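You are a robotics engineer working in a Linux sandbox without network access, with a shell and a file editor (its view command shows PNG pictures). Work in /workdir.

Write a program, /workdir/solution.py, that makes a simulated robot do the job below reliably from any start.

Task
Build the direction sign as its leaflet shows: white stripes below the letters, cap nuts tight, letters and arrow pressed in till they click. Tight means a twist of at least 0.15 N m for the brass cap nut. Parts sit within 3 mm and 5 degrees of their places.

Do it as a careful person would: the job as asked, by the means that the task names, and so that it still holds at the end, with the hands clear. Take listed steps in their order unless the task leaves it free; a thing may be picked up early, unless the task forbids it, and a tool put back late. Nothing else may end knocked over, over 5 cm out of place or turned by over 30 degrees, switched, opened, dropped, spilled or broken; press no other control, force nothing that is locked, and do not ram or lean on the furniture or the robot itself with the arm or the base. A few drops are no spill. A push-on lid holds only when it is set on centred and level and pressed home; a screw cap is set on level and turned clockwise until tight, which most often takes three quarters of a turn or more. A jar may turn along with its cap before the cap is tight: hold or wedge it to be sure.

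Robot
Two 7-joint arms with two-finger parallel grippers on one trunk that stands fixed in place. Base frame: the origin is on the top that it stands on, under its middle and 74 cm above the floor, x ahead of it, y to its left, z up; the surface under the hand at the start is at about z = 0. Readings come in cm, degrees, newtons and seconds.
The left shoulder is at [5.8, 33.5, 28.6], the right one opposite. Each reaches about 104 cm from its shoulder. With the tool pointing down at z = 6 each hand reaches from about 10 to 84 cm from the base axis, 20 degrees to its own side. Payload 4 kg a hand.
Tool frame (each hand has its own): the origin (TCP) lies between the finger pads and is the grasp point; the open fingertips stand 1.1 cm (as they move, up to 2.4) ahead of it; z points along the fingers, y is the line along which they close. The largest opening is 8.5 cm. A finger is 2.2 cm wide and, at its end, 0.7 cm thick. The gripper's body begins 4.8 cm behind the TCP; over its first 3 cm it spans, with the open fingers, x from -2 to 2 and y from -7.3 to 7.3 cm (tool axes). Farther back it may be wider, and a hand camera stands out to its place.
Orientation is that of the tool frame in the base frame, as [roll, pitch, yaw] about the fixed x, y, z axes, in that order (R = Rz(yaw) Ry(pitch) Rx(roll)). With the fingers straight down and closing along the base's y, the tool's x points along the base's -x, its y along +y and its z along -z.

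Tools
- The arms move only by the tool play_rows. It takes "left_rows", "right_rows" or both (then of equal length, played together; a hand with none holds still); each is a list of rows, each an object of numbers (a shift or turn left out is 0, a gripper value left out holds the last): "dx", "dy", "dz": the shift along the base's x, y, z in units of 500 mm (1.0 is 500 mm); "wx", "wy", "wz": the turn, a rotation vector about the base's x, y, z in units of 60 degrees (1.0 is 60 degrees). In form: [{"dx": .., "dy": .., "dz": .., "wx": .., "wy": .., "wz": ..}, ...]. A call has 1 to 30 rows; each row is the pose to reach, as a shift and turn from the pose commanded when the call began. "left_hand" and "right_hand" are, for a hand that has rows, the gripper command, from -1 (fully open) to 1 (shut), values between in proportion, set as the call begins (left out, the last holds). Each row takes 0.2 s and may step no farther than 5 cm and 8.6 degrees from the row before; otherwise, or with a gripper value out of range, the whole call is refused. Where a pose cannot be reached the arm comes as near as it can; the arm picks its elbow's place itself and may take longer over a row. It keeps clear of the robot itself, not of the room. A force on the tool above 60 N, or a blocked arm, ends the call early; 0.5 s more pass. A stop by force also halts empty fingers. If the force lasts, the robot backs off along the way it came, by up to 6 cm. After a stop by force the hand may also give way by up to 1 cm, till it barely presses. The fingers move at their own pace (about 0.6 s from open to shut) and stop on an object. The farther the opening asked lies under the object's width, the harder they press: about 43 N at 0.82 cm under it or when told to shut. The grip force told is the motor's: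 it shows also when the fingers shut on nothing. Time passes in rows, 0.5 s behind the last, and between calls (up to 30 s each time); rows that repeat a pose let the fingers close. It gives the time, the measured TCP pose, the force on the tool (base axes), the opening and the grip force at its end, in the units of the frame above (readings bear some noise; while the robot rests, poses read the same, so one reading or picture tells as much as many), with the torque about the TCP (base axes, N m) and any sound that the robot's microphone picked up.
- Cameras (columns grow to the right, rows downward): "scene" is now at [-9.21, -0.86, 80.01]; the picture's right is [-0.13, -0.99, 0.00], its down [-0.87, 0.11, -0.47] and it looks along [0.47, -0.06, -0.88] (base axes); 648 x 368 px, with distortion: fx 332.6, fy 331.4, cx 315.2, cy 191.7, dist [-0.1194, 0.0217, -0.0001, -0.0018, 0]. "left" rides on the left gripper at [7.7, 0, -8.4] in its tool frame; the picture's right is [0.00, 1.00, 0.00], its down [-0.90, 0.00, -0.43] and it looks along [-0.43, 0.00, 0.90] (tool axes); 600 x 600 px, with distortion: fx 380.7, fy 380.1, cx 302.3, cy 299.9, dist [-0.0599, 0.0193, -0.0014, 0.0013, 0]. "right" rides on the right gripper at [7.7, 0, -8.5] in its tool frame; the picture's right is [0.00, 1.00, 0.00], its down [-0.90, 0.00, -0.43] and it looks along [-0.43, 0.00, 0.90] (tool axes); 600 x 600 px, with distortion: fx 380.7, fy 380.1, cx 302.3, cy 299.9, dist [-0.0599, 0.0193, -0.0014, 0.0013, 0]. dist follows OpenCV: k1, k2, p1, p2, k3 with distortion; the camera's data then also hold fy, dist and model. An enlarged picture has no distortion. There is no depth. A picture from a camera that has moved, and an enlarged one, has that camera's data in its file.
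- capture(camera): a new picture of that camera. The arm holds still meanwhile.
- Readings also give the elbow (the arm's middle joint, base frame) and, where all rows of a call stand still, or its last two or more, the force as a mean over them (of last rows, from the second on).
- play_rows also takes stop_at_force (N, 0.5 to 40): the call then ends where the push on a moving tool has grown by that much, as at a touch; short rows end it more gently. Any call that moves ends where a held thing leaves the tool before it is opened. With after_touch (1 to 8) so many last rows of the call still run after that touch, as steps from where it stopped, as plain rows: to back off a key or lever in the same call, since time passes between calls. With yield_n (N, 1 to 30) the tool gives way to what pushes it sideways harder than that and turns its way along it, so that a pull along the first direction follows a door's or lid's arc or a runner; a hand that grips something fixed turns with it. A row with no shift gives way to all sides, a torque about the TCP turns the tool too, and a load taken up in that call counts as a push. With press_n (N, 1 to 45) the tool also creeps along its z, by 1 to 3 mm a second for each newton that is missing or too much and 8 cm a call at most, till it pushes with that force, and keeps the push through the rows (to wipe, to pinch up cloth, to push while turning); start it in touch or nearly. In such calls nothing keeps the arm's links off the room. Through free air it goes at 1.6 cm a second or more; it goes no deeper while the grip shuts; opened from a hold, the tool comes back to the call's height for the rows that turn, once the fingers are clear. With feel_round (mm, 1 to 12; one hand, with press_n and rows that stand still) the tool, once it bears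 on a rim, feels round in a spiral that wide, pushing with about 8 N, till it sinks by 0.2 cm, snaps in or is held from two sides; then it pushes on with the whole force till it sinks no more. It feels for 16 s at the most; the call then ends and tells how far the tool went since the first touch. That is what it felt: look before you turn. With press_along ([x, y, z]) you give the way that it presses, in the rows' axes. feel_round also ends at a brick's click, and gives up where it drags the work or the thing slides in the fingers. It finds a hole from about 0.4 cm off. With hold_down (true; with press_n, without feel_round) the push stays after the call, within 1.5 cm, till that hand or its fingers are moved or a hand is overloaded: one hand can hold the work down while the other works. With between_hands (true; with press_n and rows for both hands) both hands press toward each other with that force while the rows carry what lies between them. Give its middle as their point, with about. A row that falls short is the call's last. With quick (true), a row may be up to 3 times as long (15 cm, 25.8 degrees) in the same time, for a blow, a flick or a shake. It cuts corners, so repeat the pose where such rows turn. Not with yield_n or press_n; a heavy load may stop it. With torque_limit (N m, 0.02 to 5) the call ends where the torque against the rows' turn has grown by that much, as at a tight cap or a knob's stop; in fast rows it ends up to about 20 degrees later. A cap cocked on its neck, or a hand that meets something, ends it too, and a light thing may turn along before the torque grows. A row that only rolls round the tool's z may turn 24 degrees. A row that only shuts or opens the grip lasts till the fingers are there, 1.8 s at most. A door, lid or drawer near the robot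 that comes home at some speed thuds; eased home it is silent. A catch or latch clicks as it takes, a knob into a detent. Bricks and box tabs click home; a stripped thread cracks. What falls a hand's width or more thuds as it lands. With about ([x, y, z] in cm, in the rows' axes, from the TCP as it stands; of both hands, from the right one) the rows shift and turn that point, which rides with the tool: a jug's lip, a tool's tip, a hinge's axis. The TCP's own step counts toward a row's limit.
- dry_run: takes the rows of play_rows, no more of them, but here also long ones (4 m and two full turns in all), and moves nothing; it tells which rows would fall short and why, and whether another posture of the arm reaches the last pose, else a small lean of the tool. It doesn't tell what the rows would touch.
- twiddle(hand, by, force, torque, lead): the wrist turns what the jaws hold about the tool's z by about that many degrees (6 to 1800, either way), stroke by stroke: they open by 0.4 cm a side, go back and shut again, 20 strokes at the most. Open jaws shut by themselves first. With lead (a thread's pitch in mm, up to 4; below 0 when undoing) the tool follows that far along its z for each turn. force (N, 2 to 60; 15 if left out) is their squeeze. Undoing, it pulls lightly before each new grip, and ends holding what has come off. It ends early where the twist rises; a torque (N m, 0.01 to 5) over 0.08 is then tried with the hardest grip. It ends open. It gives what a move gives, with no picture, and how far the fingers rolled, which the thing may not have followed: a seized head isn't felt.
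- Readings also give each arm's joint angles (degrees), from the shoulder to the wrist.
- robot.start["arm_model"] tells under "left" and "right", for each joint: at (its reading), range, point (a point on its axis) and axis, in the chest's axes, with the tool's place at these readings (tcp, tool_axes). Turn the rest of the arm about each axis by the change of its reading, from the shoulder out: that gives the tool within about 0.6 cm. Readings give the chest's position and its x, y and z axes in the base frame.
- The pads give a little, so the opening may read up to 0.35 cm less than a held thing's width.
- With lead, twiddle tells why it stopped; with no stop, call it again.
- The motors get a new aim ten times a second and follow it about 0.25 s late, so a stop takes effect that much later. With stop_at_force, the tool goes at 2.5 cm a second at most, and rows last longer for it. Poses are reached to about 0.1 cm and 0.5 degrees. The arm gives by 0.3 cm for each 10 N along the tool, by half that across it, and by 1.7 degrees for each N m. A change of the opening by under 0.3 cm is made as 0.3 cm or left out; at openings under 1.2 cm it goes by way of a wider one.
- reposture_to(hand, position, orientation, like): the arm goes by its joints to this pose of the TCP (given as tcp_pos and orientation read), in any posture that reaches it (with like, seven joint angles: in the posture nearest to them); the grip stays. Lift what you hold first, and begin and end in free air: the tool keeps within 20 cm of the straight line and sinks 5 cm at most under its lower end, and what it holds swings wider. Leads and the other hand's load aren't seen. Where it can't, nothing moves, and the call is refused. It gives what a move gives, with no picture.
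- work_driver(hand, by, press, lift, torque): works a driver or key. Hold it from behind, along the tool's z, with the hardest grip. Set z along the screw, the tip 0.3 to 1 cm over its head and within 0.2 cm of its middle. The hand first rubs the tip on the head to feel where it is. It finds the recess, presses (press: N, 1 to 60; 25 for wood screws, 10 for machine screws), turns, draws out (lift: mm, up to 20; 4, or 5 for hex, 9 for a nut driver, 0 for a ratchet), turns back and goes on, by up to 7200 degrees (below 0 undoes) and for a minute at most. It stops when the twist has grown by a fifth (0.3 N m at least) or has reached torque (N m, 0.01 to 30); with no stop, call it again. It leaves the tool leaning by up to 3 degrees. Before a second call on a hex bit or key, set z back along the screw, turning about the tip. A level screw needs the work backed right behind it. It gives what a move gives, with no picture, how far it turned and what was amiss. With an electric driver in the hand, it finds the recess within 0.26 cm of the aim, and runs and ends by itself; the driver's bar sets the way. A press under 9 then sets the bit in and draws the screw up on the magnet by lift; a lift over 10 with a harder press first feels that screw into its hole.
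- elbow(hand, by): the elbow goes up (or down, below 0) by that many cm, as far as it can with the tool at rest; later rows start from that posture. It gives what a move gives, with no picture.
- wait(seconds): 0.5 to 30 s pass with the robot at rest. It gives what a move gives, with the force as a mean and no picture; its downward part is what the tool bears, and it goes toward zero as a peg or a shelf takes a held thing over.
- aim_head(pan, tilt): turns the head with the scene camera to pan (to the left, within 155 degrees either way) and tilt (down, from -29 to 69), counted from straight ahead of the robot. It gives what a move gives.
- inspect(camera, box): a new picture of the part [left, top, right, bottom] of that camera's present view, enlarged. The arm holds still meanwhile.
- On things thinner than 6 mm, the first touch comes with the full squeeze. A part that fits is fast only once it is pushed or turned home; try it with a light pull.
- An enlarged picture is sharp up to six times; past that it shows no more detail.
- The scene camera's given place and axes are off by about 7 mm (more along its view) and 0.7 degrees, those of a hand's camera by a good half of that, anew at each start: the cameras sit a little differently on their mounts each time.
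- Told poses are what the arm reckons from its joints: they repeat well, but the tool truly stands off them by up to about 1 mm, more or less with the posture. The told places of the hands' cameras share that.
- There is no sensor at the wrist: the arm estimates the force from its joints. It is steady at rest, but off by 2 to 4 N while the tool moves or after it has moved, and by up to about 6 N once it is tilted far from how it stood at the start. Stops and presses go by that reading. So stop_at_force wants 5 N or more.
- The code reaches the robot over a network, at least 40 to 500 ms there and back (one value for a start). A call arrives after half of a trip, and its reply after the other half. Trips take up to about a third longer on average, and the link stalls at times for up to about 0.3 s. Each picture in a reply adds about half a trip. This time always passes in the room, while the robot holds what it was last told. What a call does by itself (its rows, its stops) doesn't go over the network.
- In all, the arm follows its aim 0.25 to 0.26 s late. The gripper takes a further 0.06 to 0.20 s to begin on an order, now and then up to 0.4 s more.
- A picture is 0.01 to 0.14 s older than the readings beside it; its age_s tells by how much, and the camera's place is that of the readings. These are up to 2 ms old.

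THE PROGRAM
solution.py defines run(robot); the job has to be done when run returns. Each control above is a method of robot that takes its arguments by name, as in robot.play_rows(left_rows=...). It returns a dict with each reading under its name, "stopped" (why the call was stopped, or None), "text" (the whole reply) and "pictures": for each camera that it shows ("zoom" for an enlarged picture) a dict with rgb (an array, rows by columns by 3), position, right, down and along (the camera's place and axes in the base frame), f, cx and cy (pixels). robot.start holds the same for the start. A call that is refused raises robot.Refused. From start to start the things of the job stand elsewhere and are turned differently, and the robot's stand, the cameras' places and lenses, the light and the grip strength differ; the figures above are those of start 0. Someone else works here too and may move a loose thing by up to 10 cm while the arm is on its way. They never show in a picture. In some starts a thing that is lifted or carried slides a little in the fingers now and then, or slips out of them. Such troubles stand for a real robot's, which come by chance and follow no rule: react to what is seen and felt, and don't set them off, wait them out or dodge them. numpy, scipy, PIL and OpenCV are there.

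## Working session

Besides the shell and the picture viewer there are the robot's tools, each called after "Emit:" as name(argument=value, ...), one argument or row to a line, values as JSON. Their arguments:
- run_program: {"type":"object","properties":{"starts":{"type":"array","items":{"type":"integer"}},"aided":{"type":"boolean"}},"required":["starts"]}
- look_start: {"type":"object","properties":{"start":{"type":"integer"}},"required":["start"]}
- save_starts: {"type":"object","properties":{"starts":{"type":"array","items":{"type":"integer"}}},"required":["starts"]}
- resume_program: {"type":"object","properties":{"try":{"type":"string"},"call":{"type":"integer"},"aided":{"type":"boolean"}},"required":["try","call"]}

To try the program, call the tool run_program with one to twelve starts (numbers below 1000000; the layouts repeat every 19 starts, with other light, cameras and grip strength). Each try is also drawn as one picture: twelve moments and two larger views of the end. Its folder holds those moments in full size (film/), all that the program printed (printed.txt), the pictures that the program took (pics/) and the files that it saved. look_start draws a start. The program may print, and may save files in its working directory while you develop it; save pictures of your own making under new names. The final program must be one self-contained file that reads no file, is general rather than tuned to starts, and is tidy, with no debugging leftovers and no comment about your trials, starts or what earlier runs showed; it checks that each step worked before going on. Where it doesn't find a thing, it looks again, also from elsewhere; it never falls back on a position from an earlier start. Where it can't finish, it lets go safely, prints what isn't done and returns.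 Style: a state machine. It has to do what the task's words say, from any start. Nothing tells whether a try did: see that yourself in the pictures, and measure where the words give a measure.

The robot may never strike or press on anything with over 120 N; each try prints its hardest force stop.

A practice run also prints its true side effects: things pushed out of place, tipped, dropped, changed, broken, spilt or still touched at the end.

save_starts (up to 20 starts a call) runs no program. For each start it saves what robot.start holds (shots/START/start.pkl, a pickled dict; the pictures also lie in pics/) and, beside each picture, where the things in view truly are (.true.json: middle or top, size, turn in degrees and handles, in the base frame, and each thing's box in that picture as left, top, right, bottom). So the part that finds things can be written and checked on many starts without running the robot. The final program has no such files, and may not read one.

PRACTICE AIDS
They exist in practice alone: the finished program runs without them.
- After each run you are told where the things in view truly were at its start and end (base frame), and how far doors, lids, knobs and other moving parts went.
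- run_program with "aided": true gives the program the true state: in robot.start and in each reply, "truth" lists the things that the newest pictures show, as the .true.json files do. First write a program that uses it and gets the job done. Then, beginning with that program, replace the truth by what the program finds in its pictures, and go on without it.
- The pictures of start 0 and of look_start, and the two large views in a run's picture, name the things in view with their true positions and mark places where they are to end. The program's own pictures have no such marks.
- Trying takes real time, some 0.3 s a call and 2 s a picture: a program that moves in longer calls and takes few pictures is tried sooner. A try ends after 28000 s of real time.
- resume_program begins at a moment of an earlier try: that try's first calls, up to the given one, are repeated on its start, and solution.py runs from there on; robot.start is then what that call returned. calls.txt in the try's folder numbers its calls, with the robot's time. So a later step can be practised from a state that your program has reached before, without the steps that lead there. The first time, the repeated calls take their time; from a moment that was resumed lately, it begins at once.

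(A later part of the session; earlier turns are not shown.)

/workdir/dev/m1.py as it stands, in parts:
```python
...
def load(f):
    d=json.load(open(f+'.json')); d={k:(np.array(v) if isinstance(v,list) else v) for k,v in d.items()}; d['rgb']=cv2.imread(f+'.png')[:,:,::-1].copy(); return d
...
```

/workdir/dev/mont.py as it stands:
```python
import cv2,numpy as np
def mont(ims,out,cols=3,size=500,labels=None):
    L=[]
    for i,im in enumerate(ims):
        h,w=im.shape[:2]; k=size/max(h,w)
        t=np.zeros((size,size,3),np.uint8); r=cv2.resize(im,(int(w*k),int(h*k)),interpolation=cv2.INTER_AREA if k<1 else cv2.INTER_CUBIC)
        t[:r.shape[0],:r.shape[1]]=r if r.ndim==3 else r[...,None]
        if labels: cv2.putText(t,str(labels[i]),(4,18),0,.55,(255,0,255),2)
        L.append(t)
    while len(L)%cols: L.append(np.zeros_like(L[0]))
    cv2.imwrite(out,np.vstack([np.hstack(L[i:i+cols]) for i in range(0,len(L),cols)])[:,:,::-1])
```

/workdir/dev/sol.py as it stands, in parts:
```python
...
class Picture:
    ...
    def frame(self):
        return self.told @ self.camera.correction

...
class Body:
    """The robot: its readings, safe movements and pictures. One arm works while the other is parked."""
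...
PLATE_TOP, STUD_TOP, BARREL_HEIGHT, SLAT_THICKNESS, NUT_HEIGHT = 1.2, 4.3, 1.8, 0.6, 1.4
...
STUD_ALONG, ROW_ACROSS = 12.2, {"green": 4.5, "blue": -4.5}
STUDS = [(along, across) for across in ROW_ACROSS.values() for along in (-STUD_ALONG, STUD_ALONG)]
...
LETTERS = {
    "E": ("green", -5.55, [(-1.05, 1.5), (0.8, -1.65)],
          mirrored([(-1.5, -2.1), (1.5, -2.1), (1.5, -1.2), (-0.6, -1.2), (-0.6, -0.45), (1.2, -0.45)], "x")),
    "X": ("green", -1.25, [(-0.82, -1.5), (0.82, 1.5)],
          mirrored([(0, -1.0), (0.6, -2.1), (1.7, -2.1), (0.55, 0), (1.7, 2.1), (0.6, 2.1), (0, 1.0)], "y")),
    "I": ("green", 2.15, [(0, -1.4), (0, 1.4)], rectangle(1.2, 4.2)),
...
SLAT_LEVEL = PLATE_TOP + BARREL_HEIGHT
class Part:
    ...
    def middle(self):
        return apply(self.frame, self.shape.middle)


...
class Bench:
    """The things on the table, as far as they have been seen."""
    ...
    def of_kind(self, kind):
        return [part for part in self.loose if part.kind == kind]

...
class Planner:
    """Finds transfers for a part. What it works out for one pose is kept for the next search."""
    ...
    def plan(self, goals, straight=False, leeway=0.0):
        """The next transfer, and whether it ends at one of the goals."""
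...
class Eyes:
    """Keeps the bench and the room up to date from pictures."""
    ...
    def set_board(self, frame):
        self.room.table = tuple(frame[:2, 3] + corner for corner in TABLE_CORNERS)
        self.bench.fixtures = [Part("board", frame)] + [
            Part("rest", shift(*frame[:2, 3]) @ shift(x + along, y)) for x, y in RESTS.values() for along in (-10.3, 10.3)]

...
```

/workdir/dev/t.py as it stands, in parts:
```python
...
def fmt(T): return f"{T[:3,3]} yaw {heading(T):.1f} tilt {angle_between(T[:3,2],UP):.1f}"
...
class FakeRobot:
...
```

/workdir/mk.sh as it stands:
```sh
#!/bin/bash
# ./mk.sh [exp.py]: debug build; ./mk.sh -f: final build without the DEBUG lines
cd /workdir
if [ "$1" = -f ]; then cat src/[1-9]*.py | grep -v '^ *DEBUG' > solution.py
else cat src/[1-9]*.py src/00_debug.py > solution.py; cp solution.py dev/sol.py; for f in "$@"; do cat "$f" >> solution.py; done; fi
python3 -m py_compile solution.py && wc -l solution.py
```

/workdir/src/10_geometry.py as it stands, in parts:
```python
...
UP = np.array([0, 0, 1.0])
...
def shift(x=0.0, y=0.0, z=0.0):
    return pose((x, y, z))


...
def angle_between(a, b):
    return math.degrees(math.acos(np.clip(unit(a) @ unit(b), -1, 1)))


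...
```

```bash
cd /workdir && cat src/60_finding.py src/62_small.py src/70_eyes.py
```

```text
# ---------------------------------------------------------------- finding the large things

def likeness(kind, bluer, greener, brighter):
    """From 0 to 1, how much colours, taken relative to the table's, look like a kind of thing."""
    if kind == "green":
        return ramp(greener, 0.15, 0.4) * ramp(greener - bluer, -0.25, -0.05)
    if kind == "blue":
        return ramp(bluer, 0.5, 0.8) * ramp(bluer - greener, 0.25, 0.45)
    if kind == "board":
        return ramp(greener, -0.08, -0.18)
    if kind == "nut":
        return ramp(bluer, -0.4, -0.7) * ramp(greener - 0.3 * bluer, -0.1, -0.02)
    grey = ramp(bluer, 0.04, 0.12) * ramp(bluer, 0.65, 0.5) * ramp(greener, 0.35, 0.25)
    return grey * ramp(brighter, -0.1, -0.4) if kind == "plate" else grey


def best_patch(plan, evidence, length, width, yaws):
    """The rectangle that stands out most from the rim round it, and by how much, up to 1."""
    signed = ((2 * evidence - 1) * plan.visible).astype(np.float32)
    half = math.ceil((math.hypot(length, width) / 2 + 2.5) * plan.scale)
    offsets = np.stack(np.meshgrid(*[np.arange(-half, half + 1) / plan.scale] * 2), axis=-1)
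    best = (-1.0, None)
    for yaw in yaws:
        gaps = box_gap(offsets @ turn((0, 0, yaw))[:2, :2], (-length / 2, -width / 2), (length / 2, width / 2))
        inside = ramp(gaps * plan.scale, 0.5, -0.5)
        rim = (gaps < 1.5) - inside
        kernel = (inside / inside.sum() - rim / rim.sum()) / 2
        _, score, _, pixel = cv2.minMaxLoc(cv2.filter2D(signed, -1, kernel, borderType=cv2.BORDER_CONSTANT))
        if score > best[0]:
            best = (score, pose(plan.places(pixel) * (1, 1, 0)) @ spin(z=yaw))
    return best


def table_cells(plan, room):
    """Cells that most likely show the bare table."""
    cells = plan.visible & (room.on_table(plan.cells) if room.table else box_gap(plan.cells, (0, -40, -9), (50, 40, 9)) < 0)
    if cells.sum() < 50:
        return cells
    bluer, greener, brighter = plan.colours
    cells &= (greener > -0.2) & (greener < 0.15) & (brighter > np.percentile(brighter[cells], 80) - 0.7)
    counts, bins = np.histogram(bluer[cells], np.arange(-0.8, 0.3, 0.02))
    return cells & (np.abs(bluer - bins[np.convolve(counts, (1, 2, 3, 2, 1), "same").argmax()]) < 0.08)


def find_large(kind, picture, room, low, high, level=0.0):
    """The pose of the board, the plate or a slat that lies between two corners, or None."""
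    shape = SHAPES[kind]
    plan = Plan(picture, low, high, level + shape.top, 2.5)
    table = table_cells(plan, room)
    if not table.any():
        return None
    yaws = (0,) if kind == "board" else range(-180, 0, 3)
    score, frame = best_patch(plan, likeness(kind, *plan.unlike(table)), *(shape.high - shape.low)[:2], yaws)
    DEBUG("large", kind, round(score, 2))
    if score < 0.5:
        return None
    ways = [shift(z=level) @ frame @ spin(z=yaw) for yaw in ((0, 180) if kind in ROW_ACROSS else (0,))]
    return max((fit(shape, way, [picture], LEVEL, (0.4, 0.3, 0.2, 0.1, 0.05)) for way in ways), key=lambda found: found[1])[0]


def find_leaflet(picture, room):
    """The frame in the middle of the leaflet's foot, or None."""
    low, high = room.table
    plan = Plan(picture, (15, low[1]), high, 0.0, 2.5)
    bluer, greener, brighter = plan.unlike(table_cells(plan, room))
    paper = ramp(bluer, 0.03, 0.09) * ramp(bluer, 0.45, 0.35) * ramp(brighter, -0.6, -0.35)
    signed = ((2 * paper - 1) * plan.visible).astype(np.float32)
    offsets = np.stack(np.meshgrid(*[np.arange(-62, 63) / plan.scale] * 2), axis=-1)
    best = (0.4, None)
    for yaw in np.arange(-30, 30.1, 1.5):
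        x, y = np.moveaxis(offsets @ turn((0, 0, yaw))[:2, :2], -1, 0)
        sheet = (x > 0) & (x < 2.5) & (np.abs(y) < LEAFLET_WIDTH / 2)
        rim = (x > -1.5) & (x < 2.5) & (np.abs(y) < LEAFLET_WIDTH / 2 + 2) & ~sheet
        kernel = (sheet / sheet.sum() - rim / rim.sum()) / 2
        _, score, _, pixel = cv2.minMaxLoc(cv2.filter2D(signed, -1, kernel, borderType=cv2.BORDER_CONSTANT))
        if score > best[0]:
            best = (score, pose(plan.places(pixel)) @ spin(z=yaw))
    DEBUG("leaflet", round(best[0], 2))
    return best[1]

# ---------------------------------------------------------------- finding the small parts

def lying_poses(kind):
    """The ways that a part can lie, with its middle over the origin: the usual, the leaning and the rare ones."""
    shape = SHAPES[kind]

    def resting(down):
        axis = np.cross(down, -UP) if abs(down[2]) < 0.9999 else np.array([0, 1.0, 0])
        frame = spin(*unit(axis) * angle_between(down, -UP)) @ shift(*-shape.middle)
        return shift(z=-apply(frame, shape.corners)[:, 2].min()) @ frame

    if kind in ROUND:
        return [resting(-UP)], [], [resting(np.array([1.0, 0, 0]))]
    hull, weight = ConvexHull(shape.corners).equations, shape.filling.mean(axis=0)
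    downs = [-UP]
    for plane in hull:
        foot = weight - (plane[:3] @ weight + plane[3]) * plane[:3]
        if (hull[:, :3] @ foot + hull[:, 3]).max() < 0.005 and all(angle_between(plane[:3], down) > 8 for down in downs):
            downs.append(plane[:3])
    usual = [abs(down[0]) > 0.9 if kind == "I" else down[2] < -0.9 for down in downs]
    upright = np.array([1.0, 0, 0]) if kind == "I" else -UP
    leaning = [turn(upright * lean) @ turn((0, 27, 0)) @ upright for lean in range(0, 360, 45)]
    return ([resting(down) for down, often in zip(downs, usual) if often], [resting(down) for down in leaning],
            [resting(down) for down, often in zip(downs, usual) if not often])


LYING = {kind: lying_poses(kind) for kind in KIT}


def brought_down(part, frame, eye, bench):
    """The pose moved along the line of sight until the part rests on the table or on a thing."""
    ray = unit(apply(frame, part.shape.middle) - eye)
    points = apply(frame, part.shape.edges[:, :3])
    steps = np.arange(-6, 3, 0.1)
    gaps = bench.gap(points + steps[:, None, None] * ray, part, 0.5).min(axis=1)
    touching = np.flatnonzero(gaps < 0)
    if not len(touching) or touching[0] == 0:
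        return frame
    k = touching[0]
    return pose(ray * np.interp(0, gaps[[k, k - 1]], steps[[k, k - 1]])) @ frame


class Spotter:
    """Looks for small parts in one picture."""

    def __init__(self, picture, bench, room, low, high):
        self.picture, self.bench = picture, bench
        self.plan = plan = Plan(picture, low, high, 1.0, 8)
        self.open = plan.visible & room.on_table(plan.cells, -2)
        table = table_cells(plan, room)
        if table.sum() < 200:
            self.open[:] = False
            table = ~self.open
        colours = plan.unlike(table)
        dark = ~plan.clear_of([(part.shape, part.frame) for part in bench.loose if part.kind in ROW_ACROSS] + bench.sign()[:1], 0.3)
        white = likeness("white", *colours) * np.where(dark, ramp(colours[2], -0.35, -0.1), 1)
        brass = cv2.morphologyEx(likeness("nut", *colours), cv2.MORPH_CLOSE, np.ones((9, 9)))
        self.evidence = {"white": white.astype(np.float32), "brass": brass.astype(np.float32)}
        for part in bench.loose + bench.fitted() + bench.studs():
            if part.kind in ROW_ACROSS:
                self.explain(SHAPES["stripe"], part.frame)
            else:
                self.explain(part.shape, part.frame)

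    def outline(self, shape, frame):
        """The cells that a part covers, as a small mask and the place of its corner."""
        pixels = np.round(self.plan.pixels(apply(frame, shape.skin))).astype(int)
        corner = pixels.min(axis=0) - 1
        mask = np.zeros(pixels.max(axis=0)[::-1] - corner[::-1] + 2, np.uint8)
        mask[pixels[:, 1] - corner[1], pixels[:, 0] - corner[0]] = 1
        return cv2.morphologyEx(mask, cv2.MORPH_CLOSE, np.ones((3, 3)), borderValue=0), corner

    def cells(self, shape, frame):
        mask, corner = self.outline(shape, frame)
        return cv2.warpAffine(mask, np.float32([(1, 0, corner[0]), (0, 1, corner[1])]), self.open.shape[::-1])

    def explain(self, shape, frame):
        covered = cv2.dilate(self.cells(shape, frame), np.ones((7, 7))) > 0
        for evidence in self.evidence.values():
            evidence[covered] = np.minimum(evidence[covered], 0.45)

    def blobs(self):
        """Middles and colours of the patches that nothing explains and that show as a whole, the largest first."""
        found = []
        closed = cv2.dilate((~self.open).astype(np.uint8), np.ones((7, 7)), borderValue=1) > 0
        for colour, evidence in self.evidence.items():
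            mask = cv2.morphologyEx(((evidence > 0.5) & self.open).astype(np.uint8), cv2.MORPH_OPEN, np.ones((4, 4)))
            count, labels, stats, middles = cv2.connectedComponentsWithStats(mask)
            for k in range(1, count):
                area = stats[k, cv2.CC_STAT_AREA] / self.plan.scale ** 2
                if 1.2 < area < 70 and not closed[labels == k].any():
                    found.append((area, colour, stats[k, :4], self.plan.places(middles[k])))
        return sorted(found, key=lambda blob: -blob[0])

    def guesses(self, kinds, colour, box, middle, rarity):
        """Poses whose outlines match a patch, the best first."""
        left, top = np.maximum(box[:2] - 14, 0)
        window = 2 * self.evidence[colour][top:box[1] + box[3] + 14, left:box[0] + box[2] + 14] - 1
        window = cv2.copyMakeBorder(window, *[24] * 4, cv2.BORDER_CONSTANT, value=-1)
        found = []
        for kind in kinds:
            for way in LYING[kind][rarity]:
                for yaw in (0,) if kind in ROUND and not rarity else range(0, 360, 12):
                    frame = pose(middle * (1, 1, 0)) @ spin(z=yaw) @ way
                    mask, corner = self.outline(SHAPES[kind], frame)
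                    if mask.shape[0] <= window.shape[0] and mask.shape[1] <= window.shape[1]:
                        _, score, _, pixel = cv2.minMaxLoc(cv2.matchTemplate(window, mask.astype(np.float32), cv2.TM_CCORR))
                        moved = (np.array(pixel) + (left - 24, top - 24) - corner) / self.plan.scale
                        found.append((score, kind, shift(*moved) @ frame))
        chosen = []
        for score, kind, frame in sorted(found, key=lambda guess: -guess[0]):
            alike = [other for name, other in chosen if name == kind]
            if len(alike) < 3 and not any(np.linalg.norm(twist_between(other, same)[3:]) < 30
                                          for other in alike for same in equivalents(kind, frame)):
                chosen.append((kind, frame))
                if len(chosen) == 5:
                    break
        return chosen

    def judge(self, part, colour, area):
        """Fits a part to the picture; returns how well it explains a patch of this area, from 0 to 1."""
        freedom = (1, 1, 0.3, 2, 2, 0.1) if part.kind in ROUND else (1, 1, 0.3, 15, 15, 30)
        frame = brought_down(part, part.frame, self.picture.eye, self.bench)
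        frame, _ = fit(part.shape, frame, [self.picture], freedom, (0.2, 0.13, 0.08, 0.05, 0.03))
        part.frame = brought_down(part, frame, self.picture.eye, self.bench)
        edges = support(part.shape, frame, [self.picture])
        filled = self.evidence[colour][(self.cells(part.shape, frame) > 0) & self.open]
        DEBUG("   judge", part.kind, part.middle.round(1), round(heading(frame)), round(angle_between(frame[:3, 2], UP)), round(edges, 2), filled.mean().round(2), np.sum(filled > .5) / 64, level=2)
        full = min(1.0, filled.sum() / max(len(filled), 1) / (0.9 if part.kind in LETTERS else 0.7))
        if edges < (0.3 if part.kind == "barrel" else 0.45) or full < 0.6:
            return 0.0
        return edges * full ** 2 * min(1.0, np.sum(filled > 0.5) / self.plan.scale ** 2 / area)

    def parts(self, kinds):
        """The parts of these kinds that the picture shows, apart from the ones explained before."""
        found, hopeless = [], []
        while True:
            blobs = [blob for blob in self.blobs() if not any(np.array_equal(blob[2], box) for box in hopeless)]
            if not blobs:
                return found
            area, colour, box, middle = blobs[0]
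            wanted = [kind for kind in kinds if (kind == "nut") == (colour == "brass")]
            DEBUG("  blob", colour, middle.round(1), round(area, 1), level=2)
            best, worth = None, 0.22
            for rarity, weight in enumerate((1, 0.95, 0.7)):
                for kind, frame in self.guesses(wanted, colour, box, middle, rarity):
                    part = Part(kind, frame)
                    part.worth = weight * self.judge(part, colour, area)
                    if part.worth > worth:
                        best, worth = part, part.worth
                    if worth > 0.85:
                        break
                if worth > 0.55:
                    break
            DEBUG("  ->", best and best.kind, round(worth, 2), level=2)
            if best:
                found.append(best)
                self.explain(best.shape, best.frame)
            else:
                hopeless.append(box)

# ---------------------------------------------------------------- looking

# The furniture, from the middle of the wooden board that is screwed to the table.
TABLE_CORNERS = ((-42.1, -93.5), (38.2, 32.0))
RESTS = {"green": (0.9, -62.0), "blue": (0.9, -71.0)}
HEAD_AIMS = ((-10, 66), (-25, 60), (10, 60), (-10, 50))


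class Eyes:
    """Keeps the bench and the room up to date from pictures."""

    def __init__(self, body, bench):
        self.body, self.bench, self.room = body, bench, body.room
        self.grid = self.unseen = None

    def wide_views(self):
        """Pictures from the head with the arms out of the way, one aim after the other."""
        for hand in HANDS:
            self.body.park(hand)
        for pan, tilt in HEAD_AIMS:
            self.body.aim_head(pan, tilt)
            yield self.body.picture("scene")

    def find_room(self):
        first = self.body.covered(copy.copy(self.body.cameras["scene"].first))
        for picture in itertools.chain([first], self.wide_views()):
            board = find_large("board", picture, Room(), (-5, -90), (80, 80))
            if board is not None:
                self.set_board(board)
                self.room.leaflet = find_leaflet(picture, self.room)
                if self.room.leaflet is not None:
                    return
        raise Trouble("the wooden board and the leaflet were not found")

    def set_board(self, frame):
        self.room.table = tuple(frame[:2, 3] + corner for corner in TABLE_CORNERS)
        self.bench.fixtures = [Part("board", frame)] + [
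            Part("rest", shift(*frame[:2, 3]) @ shift(x + along, y)) for x, y in RESTS.values() for along in (-10.3, 10.3)]

    def find_plate(self):
        for picture in self.wide_views():
            frame = find_large("plate", picture, self.room, *self.room.table)
            if frame is not None:
                self.set_plate(frame)
                return
        raise Trouble("the backplate was not found")

    def set_plate(self, frame):
        """The plate looks the same both ways round: it keeps the way that it had, or is read from the robot's side."""
        way = self.bench.plate.frame[:3, 0] if self.bench.plate else (0.2, -1, 0)
        level = shift(*frame[:2, 3]) @ spin(z=heading(frame))
        self.bench.plate = Part("plate", level if level[:3, 0] @ way > 0 else level @ spin(z=180))

    def set_slat(self, colour, picture, low, high):
        frame = find_large(colour, picture, self.room, low, high, REST_TOP)
        if frame is not None:
            self.bench.loose = [part for part in self.bench.loose if part.kind != colour] + [Part(colour, frame)]
        return frame is not None

    def hand_view(self, hand, point, away, yaws, tilts, then=()):
        """Goes to the first of the viewpoints that the hand reaches with ease, and takes a picture."""
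        options = []
        for yaw, tilt in itertools.product(yaws, tilts):
            tool = self.body.viewpoint(hand, point, away, yaw, tilt)
            posture, cost = self.body.reach(hand, [tool, *then], TRAVEL_FLOOR)
            if posture is not None and self.body.foreseen(hand, tool, posture).shows(point[None], grow=2).all():
                options.append((cost + 0.05 * len(options), tool))
                if cost < 1:
                    break
        if not options:
            return False
        self.body.travel(hand, min(options, key=lambda option: option[0])[1], then)
        return True

    def calibrate(self, hand, kind):
        """Finds the hand camera's true place from views of a large thing from several sides; returns its pose."""
        camera = self.body.cameras[hand]
        middle = self.bench.fixtures[0].middle + ((*RESTS[kind], 0) if kind in RESTS else 0)
        outward = math.degrees(math.atan2(*(middle - self.body.arms[hand].shoulder)[1::-1]))
        for _ in range(3):
            pictures = []
            for yaw, tilt, away in ((0, 13, 40), (60, -8, 26), (125, 24, 27), (10, 34, 24), (-55, -8, 28), (-120, 20, 25)):
                yaws, tilts = outward + yaw * np.array([1, 0.8, 0.6, 0.4]), (tilt, (tilt + 13) / 2, 13)
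                if self.hand_view(hand, middle, away, yaws, tilts):
                    pictures.append(self.body.picture(hand))
            level = REST_TOP if kind in RESTS else 0.0
            frame = find_large(kind, pictures[0], self.room, middle[:2] - 32, middle[:2] + 32, level) if pictures else None
            if frame is None:
                continue
            camera.correction = np.eye(4)
            frame, = adjust([(SHAPES[kind], frame, np.array((3, 3, 0.15, 0.2, 0.2, 5)))], pictures,
                            (0.5, 0.4, 0.3, 0.2, 0.13, 0.08, 0.05, 0.04, 0.03), camera)
            shares = [support(SHAPES[kind], frame, [picture]) for picture in pictures]
            DEBUG("calibrated", hand, twist_between(np.eye(4), camera.correction), frame[:3, 3], np.round(shares, 2))
            if len(pictures) >= 4 and min(shares) > 0.4:
                return frame
            middle = apply(frame, SHAPES[kind].middle)
        raise Trouble(f"the {hand} camera could not be calibrated")

    def tiles(self):
        """Enlarged pictures from the head that cover the table."""
        wide = next(self.wide_views())
        pixels = wide.project(self.grid)
        size = np.array(wide.rgb.shape[1::-1])
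        pixels = pixels[wide.shows(self.grid)]
        low, high, tile = np.maximum(pixels.min(axis=0) - 8, 0), np.minimum(pixels.max(axis=0) + 8, size), size // 3
        counts = np.ceil((high - low - 32) / (tile - 32)).astype(int)
        corners = itertools.product(*(np.linspace(low[k], high[k] - tile[k], counts[k]) for k in (0, 1)))
        return [self.body.picture("scene", (*corner, *(corner + tile))) for corner in map(np.array, corners)
                if (box_gap(pixels, corner + 10, corner + tile - 10) < 0).any()]

    def set_up(self):
        """Finds the room, calibrates the cameras and finds the parts."""
        self.find_room()
        self.set_board(self.calibrate("left", "board"))
        slat = Part("green", self.calibrate("right", "green"))
        x, y = np.meshgrid(*(np.arange(low + 2, high - 1, 2.0) for low, high in zip(*self.room.table)))
        grid = np.c_[x.ravel(), y.ravel(), np.ones(x.size)]
        near = np.min([np.linalg.norm(grid[:, :2] - arm.shoulder[:2], axis=1) for arm in self.body.arms.values()], axis=0)
        self.grid = grid[(near < 80) & (near > 5) & (np.linalg.norm(grid[:, :2], axis=1) > 5) & (self.room.gap(grid) > -1)]
        tiles = self.tiles()
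        adjust([(part.shape, part.frame, np.full(6, 0.01)) for part in (self.bench.fixtures[0], slat)], tiles,
               (0.7, 0.5, 0.3, 0.2, 0.13, 0.08), self.body.cameras["scene"])
        DEBUG("head", twist_between(np.eye(4), self.body.cameras["scene"].correction))
        self.bench.loose = [slat]
        self.survey(tiles)

    def survey(self, tiles=None):
        """Looks over the whole table from the head."""
        self.find_plate()
        wide = next(self.wide_views())
        wide.cover = []
        leaflet = find_leaflet(wide, self.room)
        self.room.leaflet = self.room.leaflet if leaflet is None else leaflet
        for colour in ROW_ACROSS:
            if not any(part.kind == colour for part in self.bench.built):
                self.set_slat(colour, self.body.covered(wide), *self.room.table)
        self.unseen = np.ones(len(self.grid), bool)
        done = []
        for picture in tiles or self.tiles():
            done += self.update(picture, keep=done)

    def update(self, picture, middle=None, radius=40.0, keep=()):
        """Finds the small parts anew that a picture shows in full, round a point; returns them."""
        shown = self.grid[picture.shows(self.grid)]
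        if middle is not None:
            shown = shown[np.abs(shown - middle)[:, :2].max(axis=1) < radius]
        if len(shown) < 4:
            return []
        low, high = shown[:, :2].min(axis=0) - 3, shown[:, :2].max(axis=0) + 3
        ring = np.pad(circle(1, corners=10), ((0, 0), (0, 1)))

        def in_view(points, margin):
            round_about = (points[:, None] + margin * ring).reshape(-1, 3)
            clear = picture.shows(round_about, grow=0.5) & (box_gap(round_about[:, :2], low, high) < 0)
            return clear.reshape(len(points), -1).all(axis=1)

        self.bench.loose = [part for part in self.bench.loose if part.kind not in KIT or part in keep
                            or not in_view(part.middle[None], part.shape.radius + 0.8)[0]]
        found = Spotter(picture, self.bench, self.room, low, high).parts(self.bench.wanted())
        self.bench.loose += found
        self.unseen &= ~in_view(self.grid, 3.0)
        DEBUG("seen", picture.camera.name, *[(part.kind, part.middle.round(1).tolist(), round(part.worth, 2)) for part in found])
        return found

    def search(self, enough, near=None):
        """Looks with the hand cameras where no picture has shown the table, until there is enough."""
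        for _ in range(20):
            if enough() or not self.unseen.any():
                break
            cells = self.grid[self.unseen]
            weights = np.exp(-0.5 * (np.linalg.norm(cells - (self.bench.plate.middle if near is None else near), axis=1) / 30) ** 2)
            crowd = np.exp(-0.5 * np.sum((cells[:, None] - cells) ** 2, axis=2) / 3 ** 2) @ weights
            target = cells[crowd.argmax()]
            options = []
            for hand, yaw, tilt in itertools.product(HANDS, range(0, 360, 45), (13, -15, 35)):
                tool = self.body.viewpoint(hand, target, 32, yaw, tilt)
                posture, cost = self.body.reach(hand, [tool], TRAVEL_FLOOR)
                if posture is not None:
                    shown = self.body.foreseen(hand, tool, posture).shows(cells, grow=2.5)
                    shown &= np.linalg.norm(cells - target, axis=1) < 20
                    cost += np.abs(posture - self.body.posture(hand)).max() / 100
                    options += [(weights[shown].sum() / (6 + cost), hand, tool)] * bool(shown[crowd.argmax()])
            if options:
                _, hand, tool = max(options, key=lambda option: option[0])
                self.body.travel(hand, tool)
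                picture = self.body.picture(hand)
                for colour in ROW_ACROSS:
                    if not any(part.kind == colour for part in self.bench.built + self.bench.loose):
                        self.set_slat(colour, picture, target[:2] - 35, target[:2] + 35)
                self.update(picture, target, 26, keep=list(self.bench.loose))
            self.unseen &= np.linalg.norm(self.grid - target, axis=1) > 4
        return enough()
```

View /workdir/start0/pics/000_scene.png

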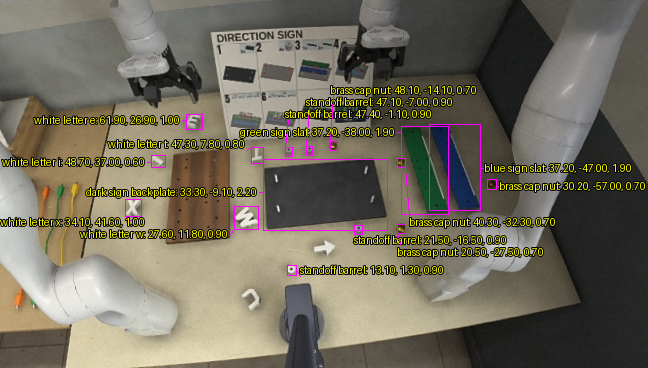

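```bash
cd /workdir && cat exp/e3.py dev/t.py && ls runs/ runs/009_start0 | head -80 && cat shots/0/pics/000_scene.true.json | head -60
```

```text
def run(robot):
    robot = DebugRobot(robot)
    b = Body(robot); be = Bench(); e = Eyes(b, be); t = time.process_time()
    e.set_up(); c1 = b.reading["clock"]; m = be.missing()
    ok = e.search(lambda: not be.missing() and be.of_kind("blue"))
    for p in be.loose + [be.plate]: DEBUG(p.kind, p.middle, round(heading(p.frame)), round(angle_between(p.frame[:3, 2], UP)), round(p.worth, 2))
    print("clock", round(c1), round(b.reading["clock"]), "cpu", round(time.process_time() - t), "missing", m, be.missing(), len(be.loose))
    pickle.dump(dict(start=robot.start, reading=b.reading, loose=[(p.kind, p.frame) for p in be.loose], plate=be.plate.frame, board=be.fixtures[0].frame, leaflet=b.room.leaflet, cams={k: c.correction for k, c in b.cameras.items()}), open("W.pkl", "wb"))
from sol import *
from mont import mont
import pickle,time,json
np.set_printoptions(precision=3,suppress=True,linewidth=170)
def draw(pic,items,cover=()):
    im=pic.rgb.copy()
    for sh,T in items:
        e=Edges(pic,sh,T,0.03,cover); s=e.match(T)[2]
        for (u,v),w in zip(e.pixels,s): cv2.circle(im,(int(u*16),int(v*16)),24,(0,200,0) if w>.5 else (255,0,0),-1,cv2.LINE_AA,4)
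    return im
def cams(start,cal=True):
    C={n:Camera(n,start) for n in ('scene','left','right')}
    if cal:
        C['right'].correction=twisted(np.eye(4),np.array([-0.087,-0.009,0.735,-0.636,-0.145,-0.537])); C['left'].correction=twisted(np.eye(4),np.array([0.036,0.083,0.194,-0.177,0.09,0.239]))
    return C
def fmt(T): return f"{T[:3,3]} yaw {heading(T):.1f} tilt {angle_between(T[:3,2],UP):.1f}"
def rect(pic,T,x0,x1,y0,y1,scale=120,grid=0.5,z=0,outl=()):
    "picture resampled on plane z of frame T; x right, y up"
    xs=np.arange(x0,x1,1/scale); ys=np.arange(y1,y0,-1/scale)
    P=np.stack([*np.meshgrid(xs,ys),np.full((len(ys),len(xs)),z)],-1)
    im=pic.sample(pic.project(apply(T,P))).clip(0,255).astype(np.uint8).copy()
    ov=im.copy()
    for g in np.arange(math.ceil(x0/grid)*grid,x1,grid):
        u=int(round((g-x0)*scale)); cv2.line(ov,(u,0),(u,len(ys)),(255,0,255) if abs(g-round(g))<1e-6 else (0,200,255),1)
        if abs(g-round(g))<1e-6: cv2.putText(im,f"{g:g}",(u+2,12),0,.45,(255,0,0),1);cv2.putText(ov,f"{g:g}",(u+2,12),0,.45,(255,0,0),1)
    for g in np.arange(math.ceil(y0/grid)*grid,y1,grid):
        v=int(round((y1-g)*scale)); cv2.line(ov,(0,v),(len(xs),v),(255,0,255) if abs(g-round(g))<1e-6 else (0,200,255),1)
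        if abs(g-round(g))<1e-6: cv2.putText(im,f"{g:g}",(2,v-2),0,.45,(255,0,0),1);cv2.putText(ov,f"{g:g}",(2,v-2),0,.45,(255,0,0),1)
    im=cv2.addWeighted(im,.7,ov,.3,0)
    for o in outl:
        cv2.polylines(im,[np.round(np.c_[(o[:,0]-x0)*scale,(y1-o[:,1])*scale]*16).astype(np.int32)],True,(255,0,0),1,cv2.LINE_AA,4)
    return im
def save(im,out='../view/a.png'): cv2.imwrite(out,im[:,:,::-1])
class FakeRobot:
    Refused=Exception
    def __init__(s,start): s.start=start
def lines(pic,items,k=1):
    im=cv2.resize(pic.rgb,None,fx=k,fy=k,interpolation=cv2.INTER_CUBIC) if k!=1 else pic.rgb.copy()
    for sh,T in items:
        l,_=sh.edges_seen_from(apply(inverse(T),pic.eye))
        for u,v in (pic.project(apply(T,l))+.5)*k-.5:
            if abs(u)<1e4 and abs(v)<1e4: cv2.circle(im,(int(u*16),int(v*16)),12,(255,0,0),-1,cv2.LINE_AA,4)
    return im
def footprint(picture,room):
    g=np.stack([*np.meshgrid(*[np.arange(l,h,1.5) for l,h in zip(*room.table)])],-1).reshape(-1,2); g=np.c_[g,np.ones(len(g))]
    g=g[picture.inside(picture.project(g))]
    return (g[:,:2].min(0)-1.5,g[:,:2].max(0)+1.5) if len(g)>10 else None
runs/:
002_start1
003_start0
004_start0
005_start0
006_start0
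007_start0
008_start0
008_start11
008_start15
008_start4
009_start0
009_start15

runs/009_start0:
W.pkl
calls.txt
film
film.png
log.txt
pics
printed.txt
solution.py
{"time_s": 0.0, "things": [{"name": "dark sign backplate", "centre": [33.3, -9.1, 2.2], "size": [31.0, 18.0, 4.3], "yaw": -91.0, "tilt": 0, "foot_top_z": [0.0, 4.3], "box": [263, 159, 387, 230]}, {"name": "green sign slat", "centre": [37.2, -38.0, 1.9], "size": [28.0, 5.8, 0.6], "yaw": 0.0, "tilt": 0, "foot_top_z": [1.6, 2.2], "box": [401, 126, 448, 214]}, {"name": "blue sign slat", "centre": [37.2, -47.0, 1.9], "size": [28.0, 5.8, 0.6], "yaw": 0.0, "tilt": 0, "foot_top_z": [1.6, 2.2], "box": [429, 124, 480, 210]}, {"name": "standoff barrel", "centre": [21.5, -16.5, 0.9], "size": [1.9, 1.8, 1.8], "yaw": -173.0, "tilt": 0, "foot_top_z": [0.0, 1.8], "box": [354, 225, 362, 234]}, {"name": "standoff barrel", "centre": [13.1, 1.3, 0.9], "size": [1.9, 1.8, 1.8], "yaw": -54.0, "tilt": 0, "foot_top_z": [0.0, 1.8], "box": [287, 265, 296, 275]}, {"name": "standoff barrel", "centre": [47.4, -1.1, 0.9], "size": [1.9, 1.8, 1.8], "yaw": 20.0, "tilt": 0, "foot_top_z": [0.0, 1.8], "box": [285, 147, 292, 156]}, {"name": "standoff barrel", "centre": [47.1, -7.0, 0.9], "size": [1.9, 1.8, 1.8], "yaw": 109.0, "tilt": 0, "foot_top_z": [0.0, 1.8], "box": [306, 146, 312, 155]}, {"name": "brass cap nut", "centre": [48.1, -14.1, 0.7], "size": [2.2, 2.2, 1.4], "yaw": -158.0, "tilt": 0, "foot_top_z": [0.0, 1.4], "box": [330, 141, 337, 150]}, {"name": "brass cap nut", "centre": [40.3, -32.3, 0.7], "size": [2.2, 2.2, 1.4], "yaw": 98.0, "tilt": 0, "foot_top_z": [0.0, 1.4], "box": [397, 158, 405, 167]}, {"name": "brass cap nut", "centre": [30.2, -57.0, 0.7], "size": [2.2, 2.2, 1.4], "yaw": -40.0, "tilt": 0, "foot_top_z": [0.0, 1.4], "box":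 [487, 179, 496, 189]}, {"name": "brass cap nut", "centre": [20.5, -27.5, 0.7], "size": [2.2, 2.2, 1.4], "yaw": -156.0, "tilt": 0, "foot_top_z": [0.0, 1.4], "box": [397, 224, 405, 233]}, {"name": "white letter e", "centre": [61.9, 26.9, 1.0], "size": [3.0, 4.2, 2.0], "yaw": -113.0, "tilt": 0, "foot_top_z": [0.0, 2.0], "box": [186, 114, 202, 129]}, {"name": "white letter x", "centre": [34.1, 41.6, 1.0], "size": [3.4, 4.2, 2.0], "yaw": -93.0, "tilt": 0, "foot_top_z": [0.0, 2.0], "box": [125, 199, 141, 216]}, {"name": "white letter i", "centre": [48.7, 37.0, 0.6], "size": [1.2, 4.2, 2.0], "yaw": 139.0, "tilt": 90, "foot_top_z": [0.0, 1.2], "box": [151, 155, 165, 167]}, {"name": "white letter t", "centre": [47.3, 7.8, 0.8], "size": [3.2, 4.2, 2.0], "yaw": 86.0, "tilt": 18, "foot_top_z": [-0.8, 2.5], "box": [251, 147, 263, 163]}, {"name": "white letter w", "centre": [27.6, 11.8, 0.9], "size": [5.2, 4.2, 2.0], "yaw": -150.0, "tilt": 13, "foot_top_z": [-0.8, 2.7], "box": [234, 206, 258, 229]}]}
```

```bash
cd /workdir && ./mk.sh exp/e3.py && cat > dev/plan1.py <<'EOF'
from t import *
import sys
def world(path):
    W=pickle.load(open(path,'rb'))
    b=Body(FakeRobot(W['start'])); b.reading=W['reading']; be=Bench(); e=Eyes(b,be)
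    e.set_board(W['board']); b.room.leaflet=W['leaflet']; be.plate=Part('plate',W['plate']); be.loose=[Part(k,f) for k,f in W['loose']]
    for k,c in W['cams'].items(): b.cameras[k].correction=c
    return b,be,e
def seat(kind,n=0):
    if kind=='barrel': return shift(*STUDS[n],PLATE_TOP)
    if kind=='nut': return shift(*STUDS[n],SLAT_LEVEL+SLAT_THICKNESS)
    if kind in ROW_ACROSS: return shift(0,ROW_ACROSS[kind],SLAT_LEVEL)
    return seat(LETTERS[kind][0])@shift(LETTERS[kind][1],0,SLAT_THICKNESS)
def go(b,be):
    order=[('barrel',n) for n in range(4)]+[('green',0),('blue',0)]+[('nut',n) for n in range(4)]+[(k,0) for k in 'I E X T W C arrow'.split()]
    for kind,n in order:
        ps=be.of_kind(kind)
        if not ps: print(kind,'missing'); continue
        p=ps[0]
        for k in range(3):
            t=time.time()
            try: tr,final=Planner(b,be,p).plan([be.plate.frame@seat(kind,n)],kind=='nut',0.3*(kind=='I'))
            except Trouble as ex: print(kind,p.middle.round(1),'TROUBLE',ex); break
            g=tr.grasp
            print(f"{kind:7s}{p.middle.round(1)} {tr.hand:5s} final={final} cost {tr.cost:.1f} w{g.width} ang {g.angle} off {g.offset} depth {g.depth} q {g.quality:.2f} tilt {angle_between((tr.start@g.tool)[:3,2],-UP):.0f}/{angle_between((tr.goal@g.tool)[:3,2],-UP):.0f} goal {tr.goal[:3,3].round(1)} {time.time()-t:.1f}s")
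            if final: break
            p.frame=tr.goal
        be.loose.remove(p); be.built.append(Part(kind,seat(kind,n)))
if __name__=='__main__':
    for s in (0,15): 
        b,be,e=world(f'../runs/009_start{s}/W.pkl'); print('start',s,fmt(be.plate.frame)); go(b,be)
EOF
cd dev && timeout 550 python3 plan1.py
```

```text
1713 solution.py
start 0 [33.446 -9.053  0.   ] yaw -90.7 tilt 0.0
barrel [47.5 -1.1  0.9] right final=True cost 0.1 w1.88 ang 0 off 0.0 depth 0.7 q 0.89 tilt 1/0 goal [38.1  3.1  1.2] 0.8s
barrel [47.  -7.   0.9] left  final=True cost 0.1 w1.88 ang 0 off 0.0 depth 0.7 q 0.89 tilt 1/0 goal [ 37.8 -21.3   1.2] 0.7s
barrel [ 21.4 -16.4   0.9] left  final=True cost 0.2 w1.88 ang 0 off 0.0 depth 0.7 q 0.89 tilt 1/0 goal [29.1  3.2  1.2] 0.4s
barrel [13.1  1.4  0.9] left  final=True cost 0.4 w1.88 ang 0 off 0.0 depth 0.7 q 0.89 tilt 1/0 goal [ 28.8 -21.2   1.2] 0.7s
green  [ 37.1 -37.8   1.9] right final=True cost 0.5 w5.8 ang 0 off 0 depth 0.9 q 1.00 tilt 0/0 goal [37.9 -9.1  3. ] 0.1s
blue   [ 37.1 -46.8   1.9] right final=True cost 0.5 w5.8 ang 0 off 0 depth 0.9 q 1.00 tilt 0/0 goal [28.9 -9.   3. ] 0.1s
nut    [ 48.1 -14.1   0.6] right final=True cost 0.3 w2.17 ang 0 off 0.0 depth 0.4 q 0.83 tilt 0/0 goal [38.1  3.1  3.6] 0.6s
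nut    [ 40.2 -32.3   0.6] right final=True cost 0.2 w2.17 ang 0 off 0.0 depth 0.4 q 0.83 tilt 0/0 goal [ 37.8 -21.3   3.6] 0.4s
nut    [ 20.4 -27.4   0.6] left  final=True cost 0.4 w2.17 ang 0 off 0.0 depth 0.4 q 0.83 tilt 1/0 goal [29.1  3.2  3.6] 0.4s
nut    [ 30.  -56.9   0.6] right final=True cost 1.5 w2.17 ang 0 off 0.0 depth 0.4 q 0.83 tilt 0/0 goal [ 28.8 -21.2   3.6] 0.4s
I [49.2 36.7  0.6] TROUBLE there is no way to take the I to its place
E      [62.1 26.9  1.4] left  final=True cost 0.4 w4.2 ang 0 off 0 depth 0.45 q 0.83 tilt 1/0 goal [38.  -3.6  3.6] 0.1s
X      [34.3 41.6  1.3] left  final=True cost 0.7 w4.2 ang 0 off 0 depth 0.45 q 0.83 tilt 1/0 goal [38.  -7.9  3.6] 0.1s
T      [47.4  7.9  1.2] left  final=True cost 0.9 w4.2 ang 0 off 0 depth 0.45 q 0.83 tilt 17/0 goal [ 37.9 -14.6   3.6] 0.1s
W      [27.7 11.8  1.3] left  final=True cost 0.6 w4.2 ang 0 off 0 depth 0.45 q 0.83 tilt 12/0 goal [29.  -3.7  3.6] 0.1s
C      [ 7.5 10.9  1.2] right final=True cost 1.6 w4.2 ang 0 off 0 depth 0.25 q 0.67 tilt 15/0 goal [28.9 -9.   3.6] 0.1s
arrow  [17.4 -7.2  1.4] left  final=True cost 0.3 w1.2 ang 0 off 0 depth 0.45 q 0.83 tilt 2/0 goal [ 28.9 -14.3   3.6] 0.1s
start 15 [ 35.023 -26.435   0.   ] yaw -97.9 tilt 0.0
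barrel [33.1 21.9  0.9] right final=True cost 0.3 w1.88 ang 0 off 0.0 depth 0.7 q 0.89 tilt 1/0 goal [ 41.2 -15.    1.2] 1.0s
barrel [ 20.4 -32.2   0.9] left  final=True cost 1.3 w1.88 ang -15 off -0.55 depth 0.6 q 0.85 tilt 15/15 goal [ 37.8 -39.1   1.2] 1.3s
barrel [ 16.4 -30.2   0.9] left  final=True cost 1.2 w1.88 ang 15 off 0.55 depth 0.6 q 0.85 tilt 16/15 goal [ 32.2 -13.7   1.2] 1.0s
barrel [ 15.  -24.6   0.9] left  final=True cost 1.3 w1.88 ang -15 off -0.55 depth 0.6 q 0.85 tilt 15/15 goal [ 28.9 -37.9   1.2] 1.0s
green  [ 37.3 -52.9   1.9] right final=True cost 0.5 w5.8 ang 0 off 0 depth 0.9 q 1.00 tilt 0/0 goal [ 39.5 -27.1   3. ] 0.1s
blue   [ 37.2 -61.8   1.9] right final=True cost 1.4 w5.8 ang -12 off 0 depth 0.9 q 1.00 tilt 12/12 goal [ 30.6 -25.8   3. ] 0.2s
nut    [ 19.7 -15.5   0.6] left  final=True cost 0.3 w2.17 ang 0 off 0.0 depth 0.4 q 0.83 tilt 2/0 goal [ 41.2 -15.    3.6] 0.5s
nut    [ 46.  -71.3   0.6] right final=True cost 0.3 w2.17 ang 0 off 0.0 depth 0.4 q 0.83 tilt 0/0 goal [ 37.8 -39.1   3.6] 0.5s
nut    [ 19.4 -58.    0.6] right final=True cost 1.3 w2.17 ang 0 off 0.0 depth 0.4 q 0.83 tilt 1/0 goal [ 32.2 -13.7   3.6] 0.5s
nut    [ 14.3 -58.7   0.6] right final=True cost 4.2 w2.17 ang 0 off 0.0 depth 0.4 q 0.83 tilt 1/0 goal [ 28.9 -37.9   3.6] 0.4s
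I [19.9  9.5  0.7] TROUBLE there is no way to take the I to its place
E      [26.3 25.1  1.4] right final=True cost 0.4 w4.2 ang 0 off 0 depth 0.45 q 0.83 tilt 3/0 goal [ 40.2 -21.6   3.6] 0.1s
X      [51.5 16.1  2.3] left  final=True cost 1.2 w4.2 ang 0 off 0 depth 0.45 q 0.83 tilt 27/0 goal [ 39.7 -25.8   3.6] 0.2s
T      [49.9  3.9  2.6] right final=True cost 0.7 w4.2 ang 0 off 0 depth 0.45 q 0.83 tilt 1/0 goal [ 38.7 -32.5   3.6] 0.1s
W missing
C      [46.2 23.6  1.3] left  final=True cost 1.5 w4.2 ang 0 off 0 depth 0.25 q 0.67 tilt 16/0 goal [ 30.6 -25.8   3.6] 0.1s
arrow  [19.1 -8.9  1.4] left  final=True cost 0.8 w1.2 ang 0 off 0 depth 0.45 q 0.83 tilt 4/0 goal [ 29.8 -31.1   3.6] 0.1s
```

```bash
cd /workdir && head -c 1500 runs/009_start0/calls.txt; echo; tail -c 600 runs/009_start0/calls.txt; echo; cat runs/009_start0/log.txt | grep -v '^  ' | head -40; ls runs/009_start0/pics | head -5; du -sh runs; df -h /workdir | tail -1
```

```text
1 3.7 s reposture_to
2 5.1 s play_rows
3 5.4 s capture
4 8.1 s play_rows
5 8.4 s capture
6 11.1 s play_rows
7 11.4 s capture
8 15.2 s play_rows
9 15.4 s capture
10 22.4 s play_rows
11 24.8 s play_rows
12 25.1 s capture
13 27.8 s play_rows
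14 28.1 s capture
15 33.0 s reposture_to
16 36.4 s reposture_to
17 36.7 s capture
18 43.7 s play_rows
19 46.1 s play_rows
20 46.4 s capture
21 49.1 s play_rows
22 49.4 s capture
23 53.5 s play_rows
24 54.0 s capture
25 68.9 s reposture_to
26 69.2 s capture
27 72.0 s play_rows
28 72.3 s capture
29 77.0 s play_rows
30 78.3 s aim_head
31 78.6 s capture
32 79.0 s inspect
33 79.5 s inspect
34 79.9 s inspect
35 80.3 s inspect
36 80.7 s inspect
37 81.1 s inspect
38 81.5 s inspect
39 81.9 s inspect
40 82.3 s inspect
41 82.8 s inspect
42 83.2 s inspect
43 83.6 s inspect
44 84.3 s capture
45 85.1 s capture

8.1 s capture
15 33.0 s reposture_to
16 36.4 s reposture_to
17 36.7 s capture
18 43.7 s play_rows
19 46.1 s play_rows
20 46.4 s capture
21 49.1 s play_rows
22 49.4 s capture
23 53.5 s play_rows
24 54.0 s capture
25 68.9 s reposture_to
26 69.2 s capture
27 72.0 s play_rows
28 72.3 s capture
29 77.0 s play_rows
30 78.3 s aim_head
31 78.6 s capture
32 79.0 s inspect
33 79.5 s inspect
34 79.9 s inspect
35 80.3 s inspect
36 80.7 s inspect
37 81.1 s inspect
38 81.5 s inspect
39 81.9 s inspect
40 82.3 s inspect
41 82.8 s inspect
42 83.2 s inspect
43 83.6 s inspect
44 84.3 s capture
45 85.1 s capture

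[0 0s] large board 0.9
[0 0s] leaflet 0.89
[0 0s] reposture right [-17.  32. -51.  88.  25.  72. 143.] [  0. -25.   0.  75.   0. 108. 130.]
[14 28s] large board 0.84
[14 28s] calibrated left [ 0.016  0.059  0.236 -0.202  0.049  0.428] [36.292 23.986 -0.036] [0.64 0.63 0.62 0.66 0.62 0.61]
[14 28s] reposture left [  54.   12.    7.  133.   29.   41. -115.] [   0.  -25.    0.   75.    0.  108. -115.]
[15 33s] reposture right [  1. -25.   0.  75.   1. 108. 129.] [-44.  26. -54.  85.  17.  91. 161.]
[24 54s] reposture right [   4.   51.   18.   74.   -7.   90. -166.] [  1.   6.   0. 124.  10.  46. 109.]
[28 72s] large green 0.85
[28 72s] calibrated right [-0.057 -0.012  0.669 -0.67  -0.355 -0.043] [ 37.135 -37.99    1.524] [0.66 0.6  0.77 0.55 0.62 0.6 ]
[43 78s] head [ 0.007 -0.433  1.498  0.111  0.4   -0.269]
[44 78s] large plate 0.94
[45 78s] leaflet 0.9
[45 78s] large green 0.88
[45 78s] large blue 0.82
[45 78s] seen scene ('E', [62.1, 26.9, 1.4], 0.8) ('T', [47.4, 7.9, 1.2], 0.76) ('I', [49.2, 36.7, 0.6], 0.69)
[45 78s] seen scene ('W', [27.7, 11.8, 1.3], 0.77) ('X', [34.3, 41.6, 1.3], 0.79)
[45 78s] seen scene ('C', [7.5, 10.9, 1.2], 0.75)
[45 78s] seen scene
[45 78s] seen scene ('nut', [48.1, -14.1, 0.6], 0.9) ('nut', [40.2, -32.3, 0.6], 0.86) ('barrel', [47.5, -1.1, 0.9], 0.54) ('barrel', [47.0, -7.0, 0.9], 0.56)
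[45 78s] seen scene ('nut', [20.4, -27.4, 0.6], 0.88) ('barrel', [21.4, -16.4, 0.9], 0.67)
[45 78s] seen scene ('arrow', [17.4, -7.2, 1.4], 0.78) ('barrel', [13.1, 1.4, 0.9], 0.69)
[45 78s] seen scene
[45 78s] seen scene
[45 78s] seen scene ('nut', [30.0, -56.9, 0.6], 0.84)
[45 78s] seen scene
[45 78s] seen scene
[45 78s] green [ 37.062 -37.836   1.921] 0 0 1.0
[45 78s] blue [ 37.101 -46.795   1.9  ] 0 0 1.0
[45 78s] E [62.069 26.852  1.363] -113 1 0.8
[45 78s] T [47.382  7.868  1.218] 86 17 0.76
[45 78s] I [49.176 36.716  0.625] 63 90 0.69
[45 78s] W [27.653 11.755  1.317] -151 12 0.77
[45 78s] X [34.273 41.591  1.338] 87 1 0.79
[45 78s] C [ 7.46  10.896  1.23 ] 122 15 0.75
[45 78s] nut [ 48.095 -14.069   0.588] 0 0 0.9
[45 78s] nut [ 40.208 -32.301   0.594] 0 0 0.86
[45 78s] barrel [47.454 -1.062  0.917] 0 1 0.54
[45 78s] barrel [47.04  -6.963  0.913] 0 1 0.56
[45 78s] nut [ 20.391 -27.402   0.599] 0 1 0.88
000_left.json
000_left.png
000_right.json
000_right.png
000_scene.json
274M	runs
/dev/vda        252G  1.8G   80G   3% /
```

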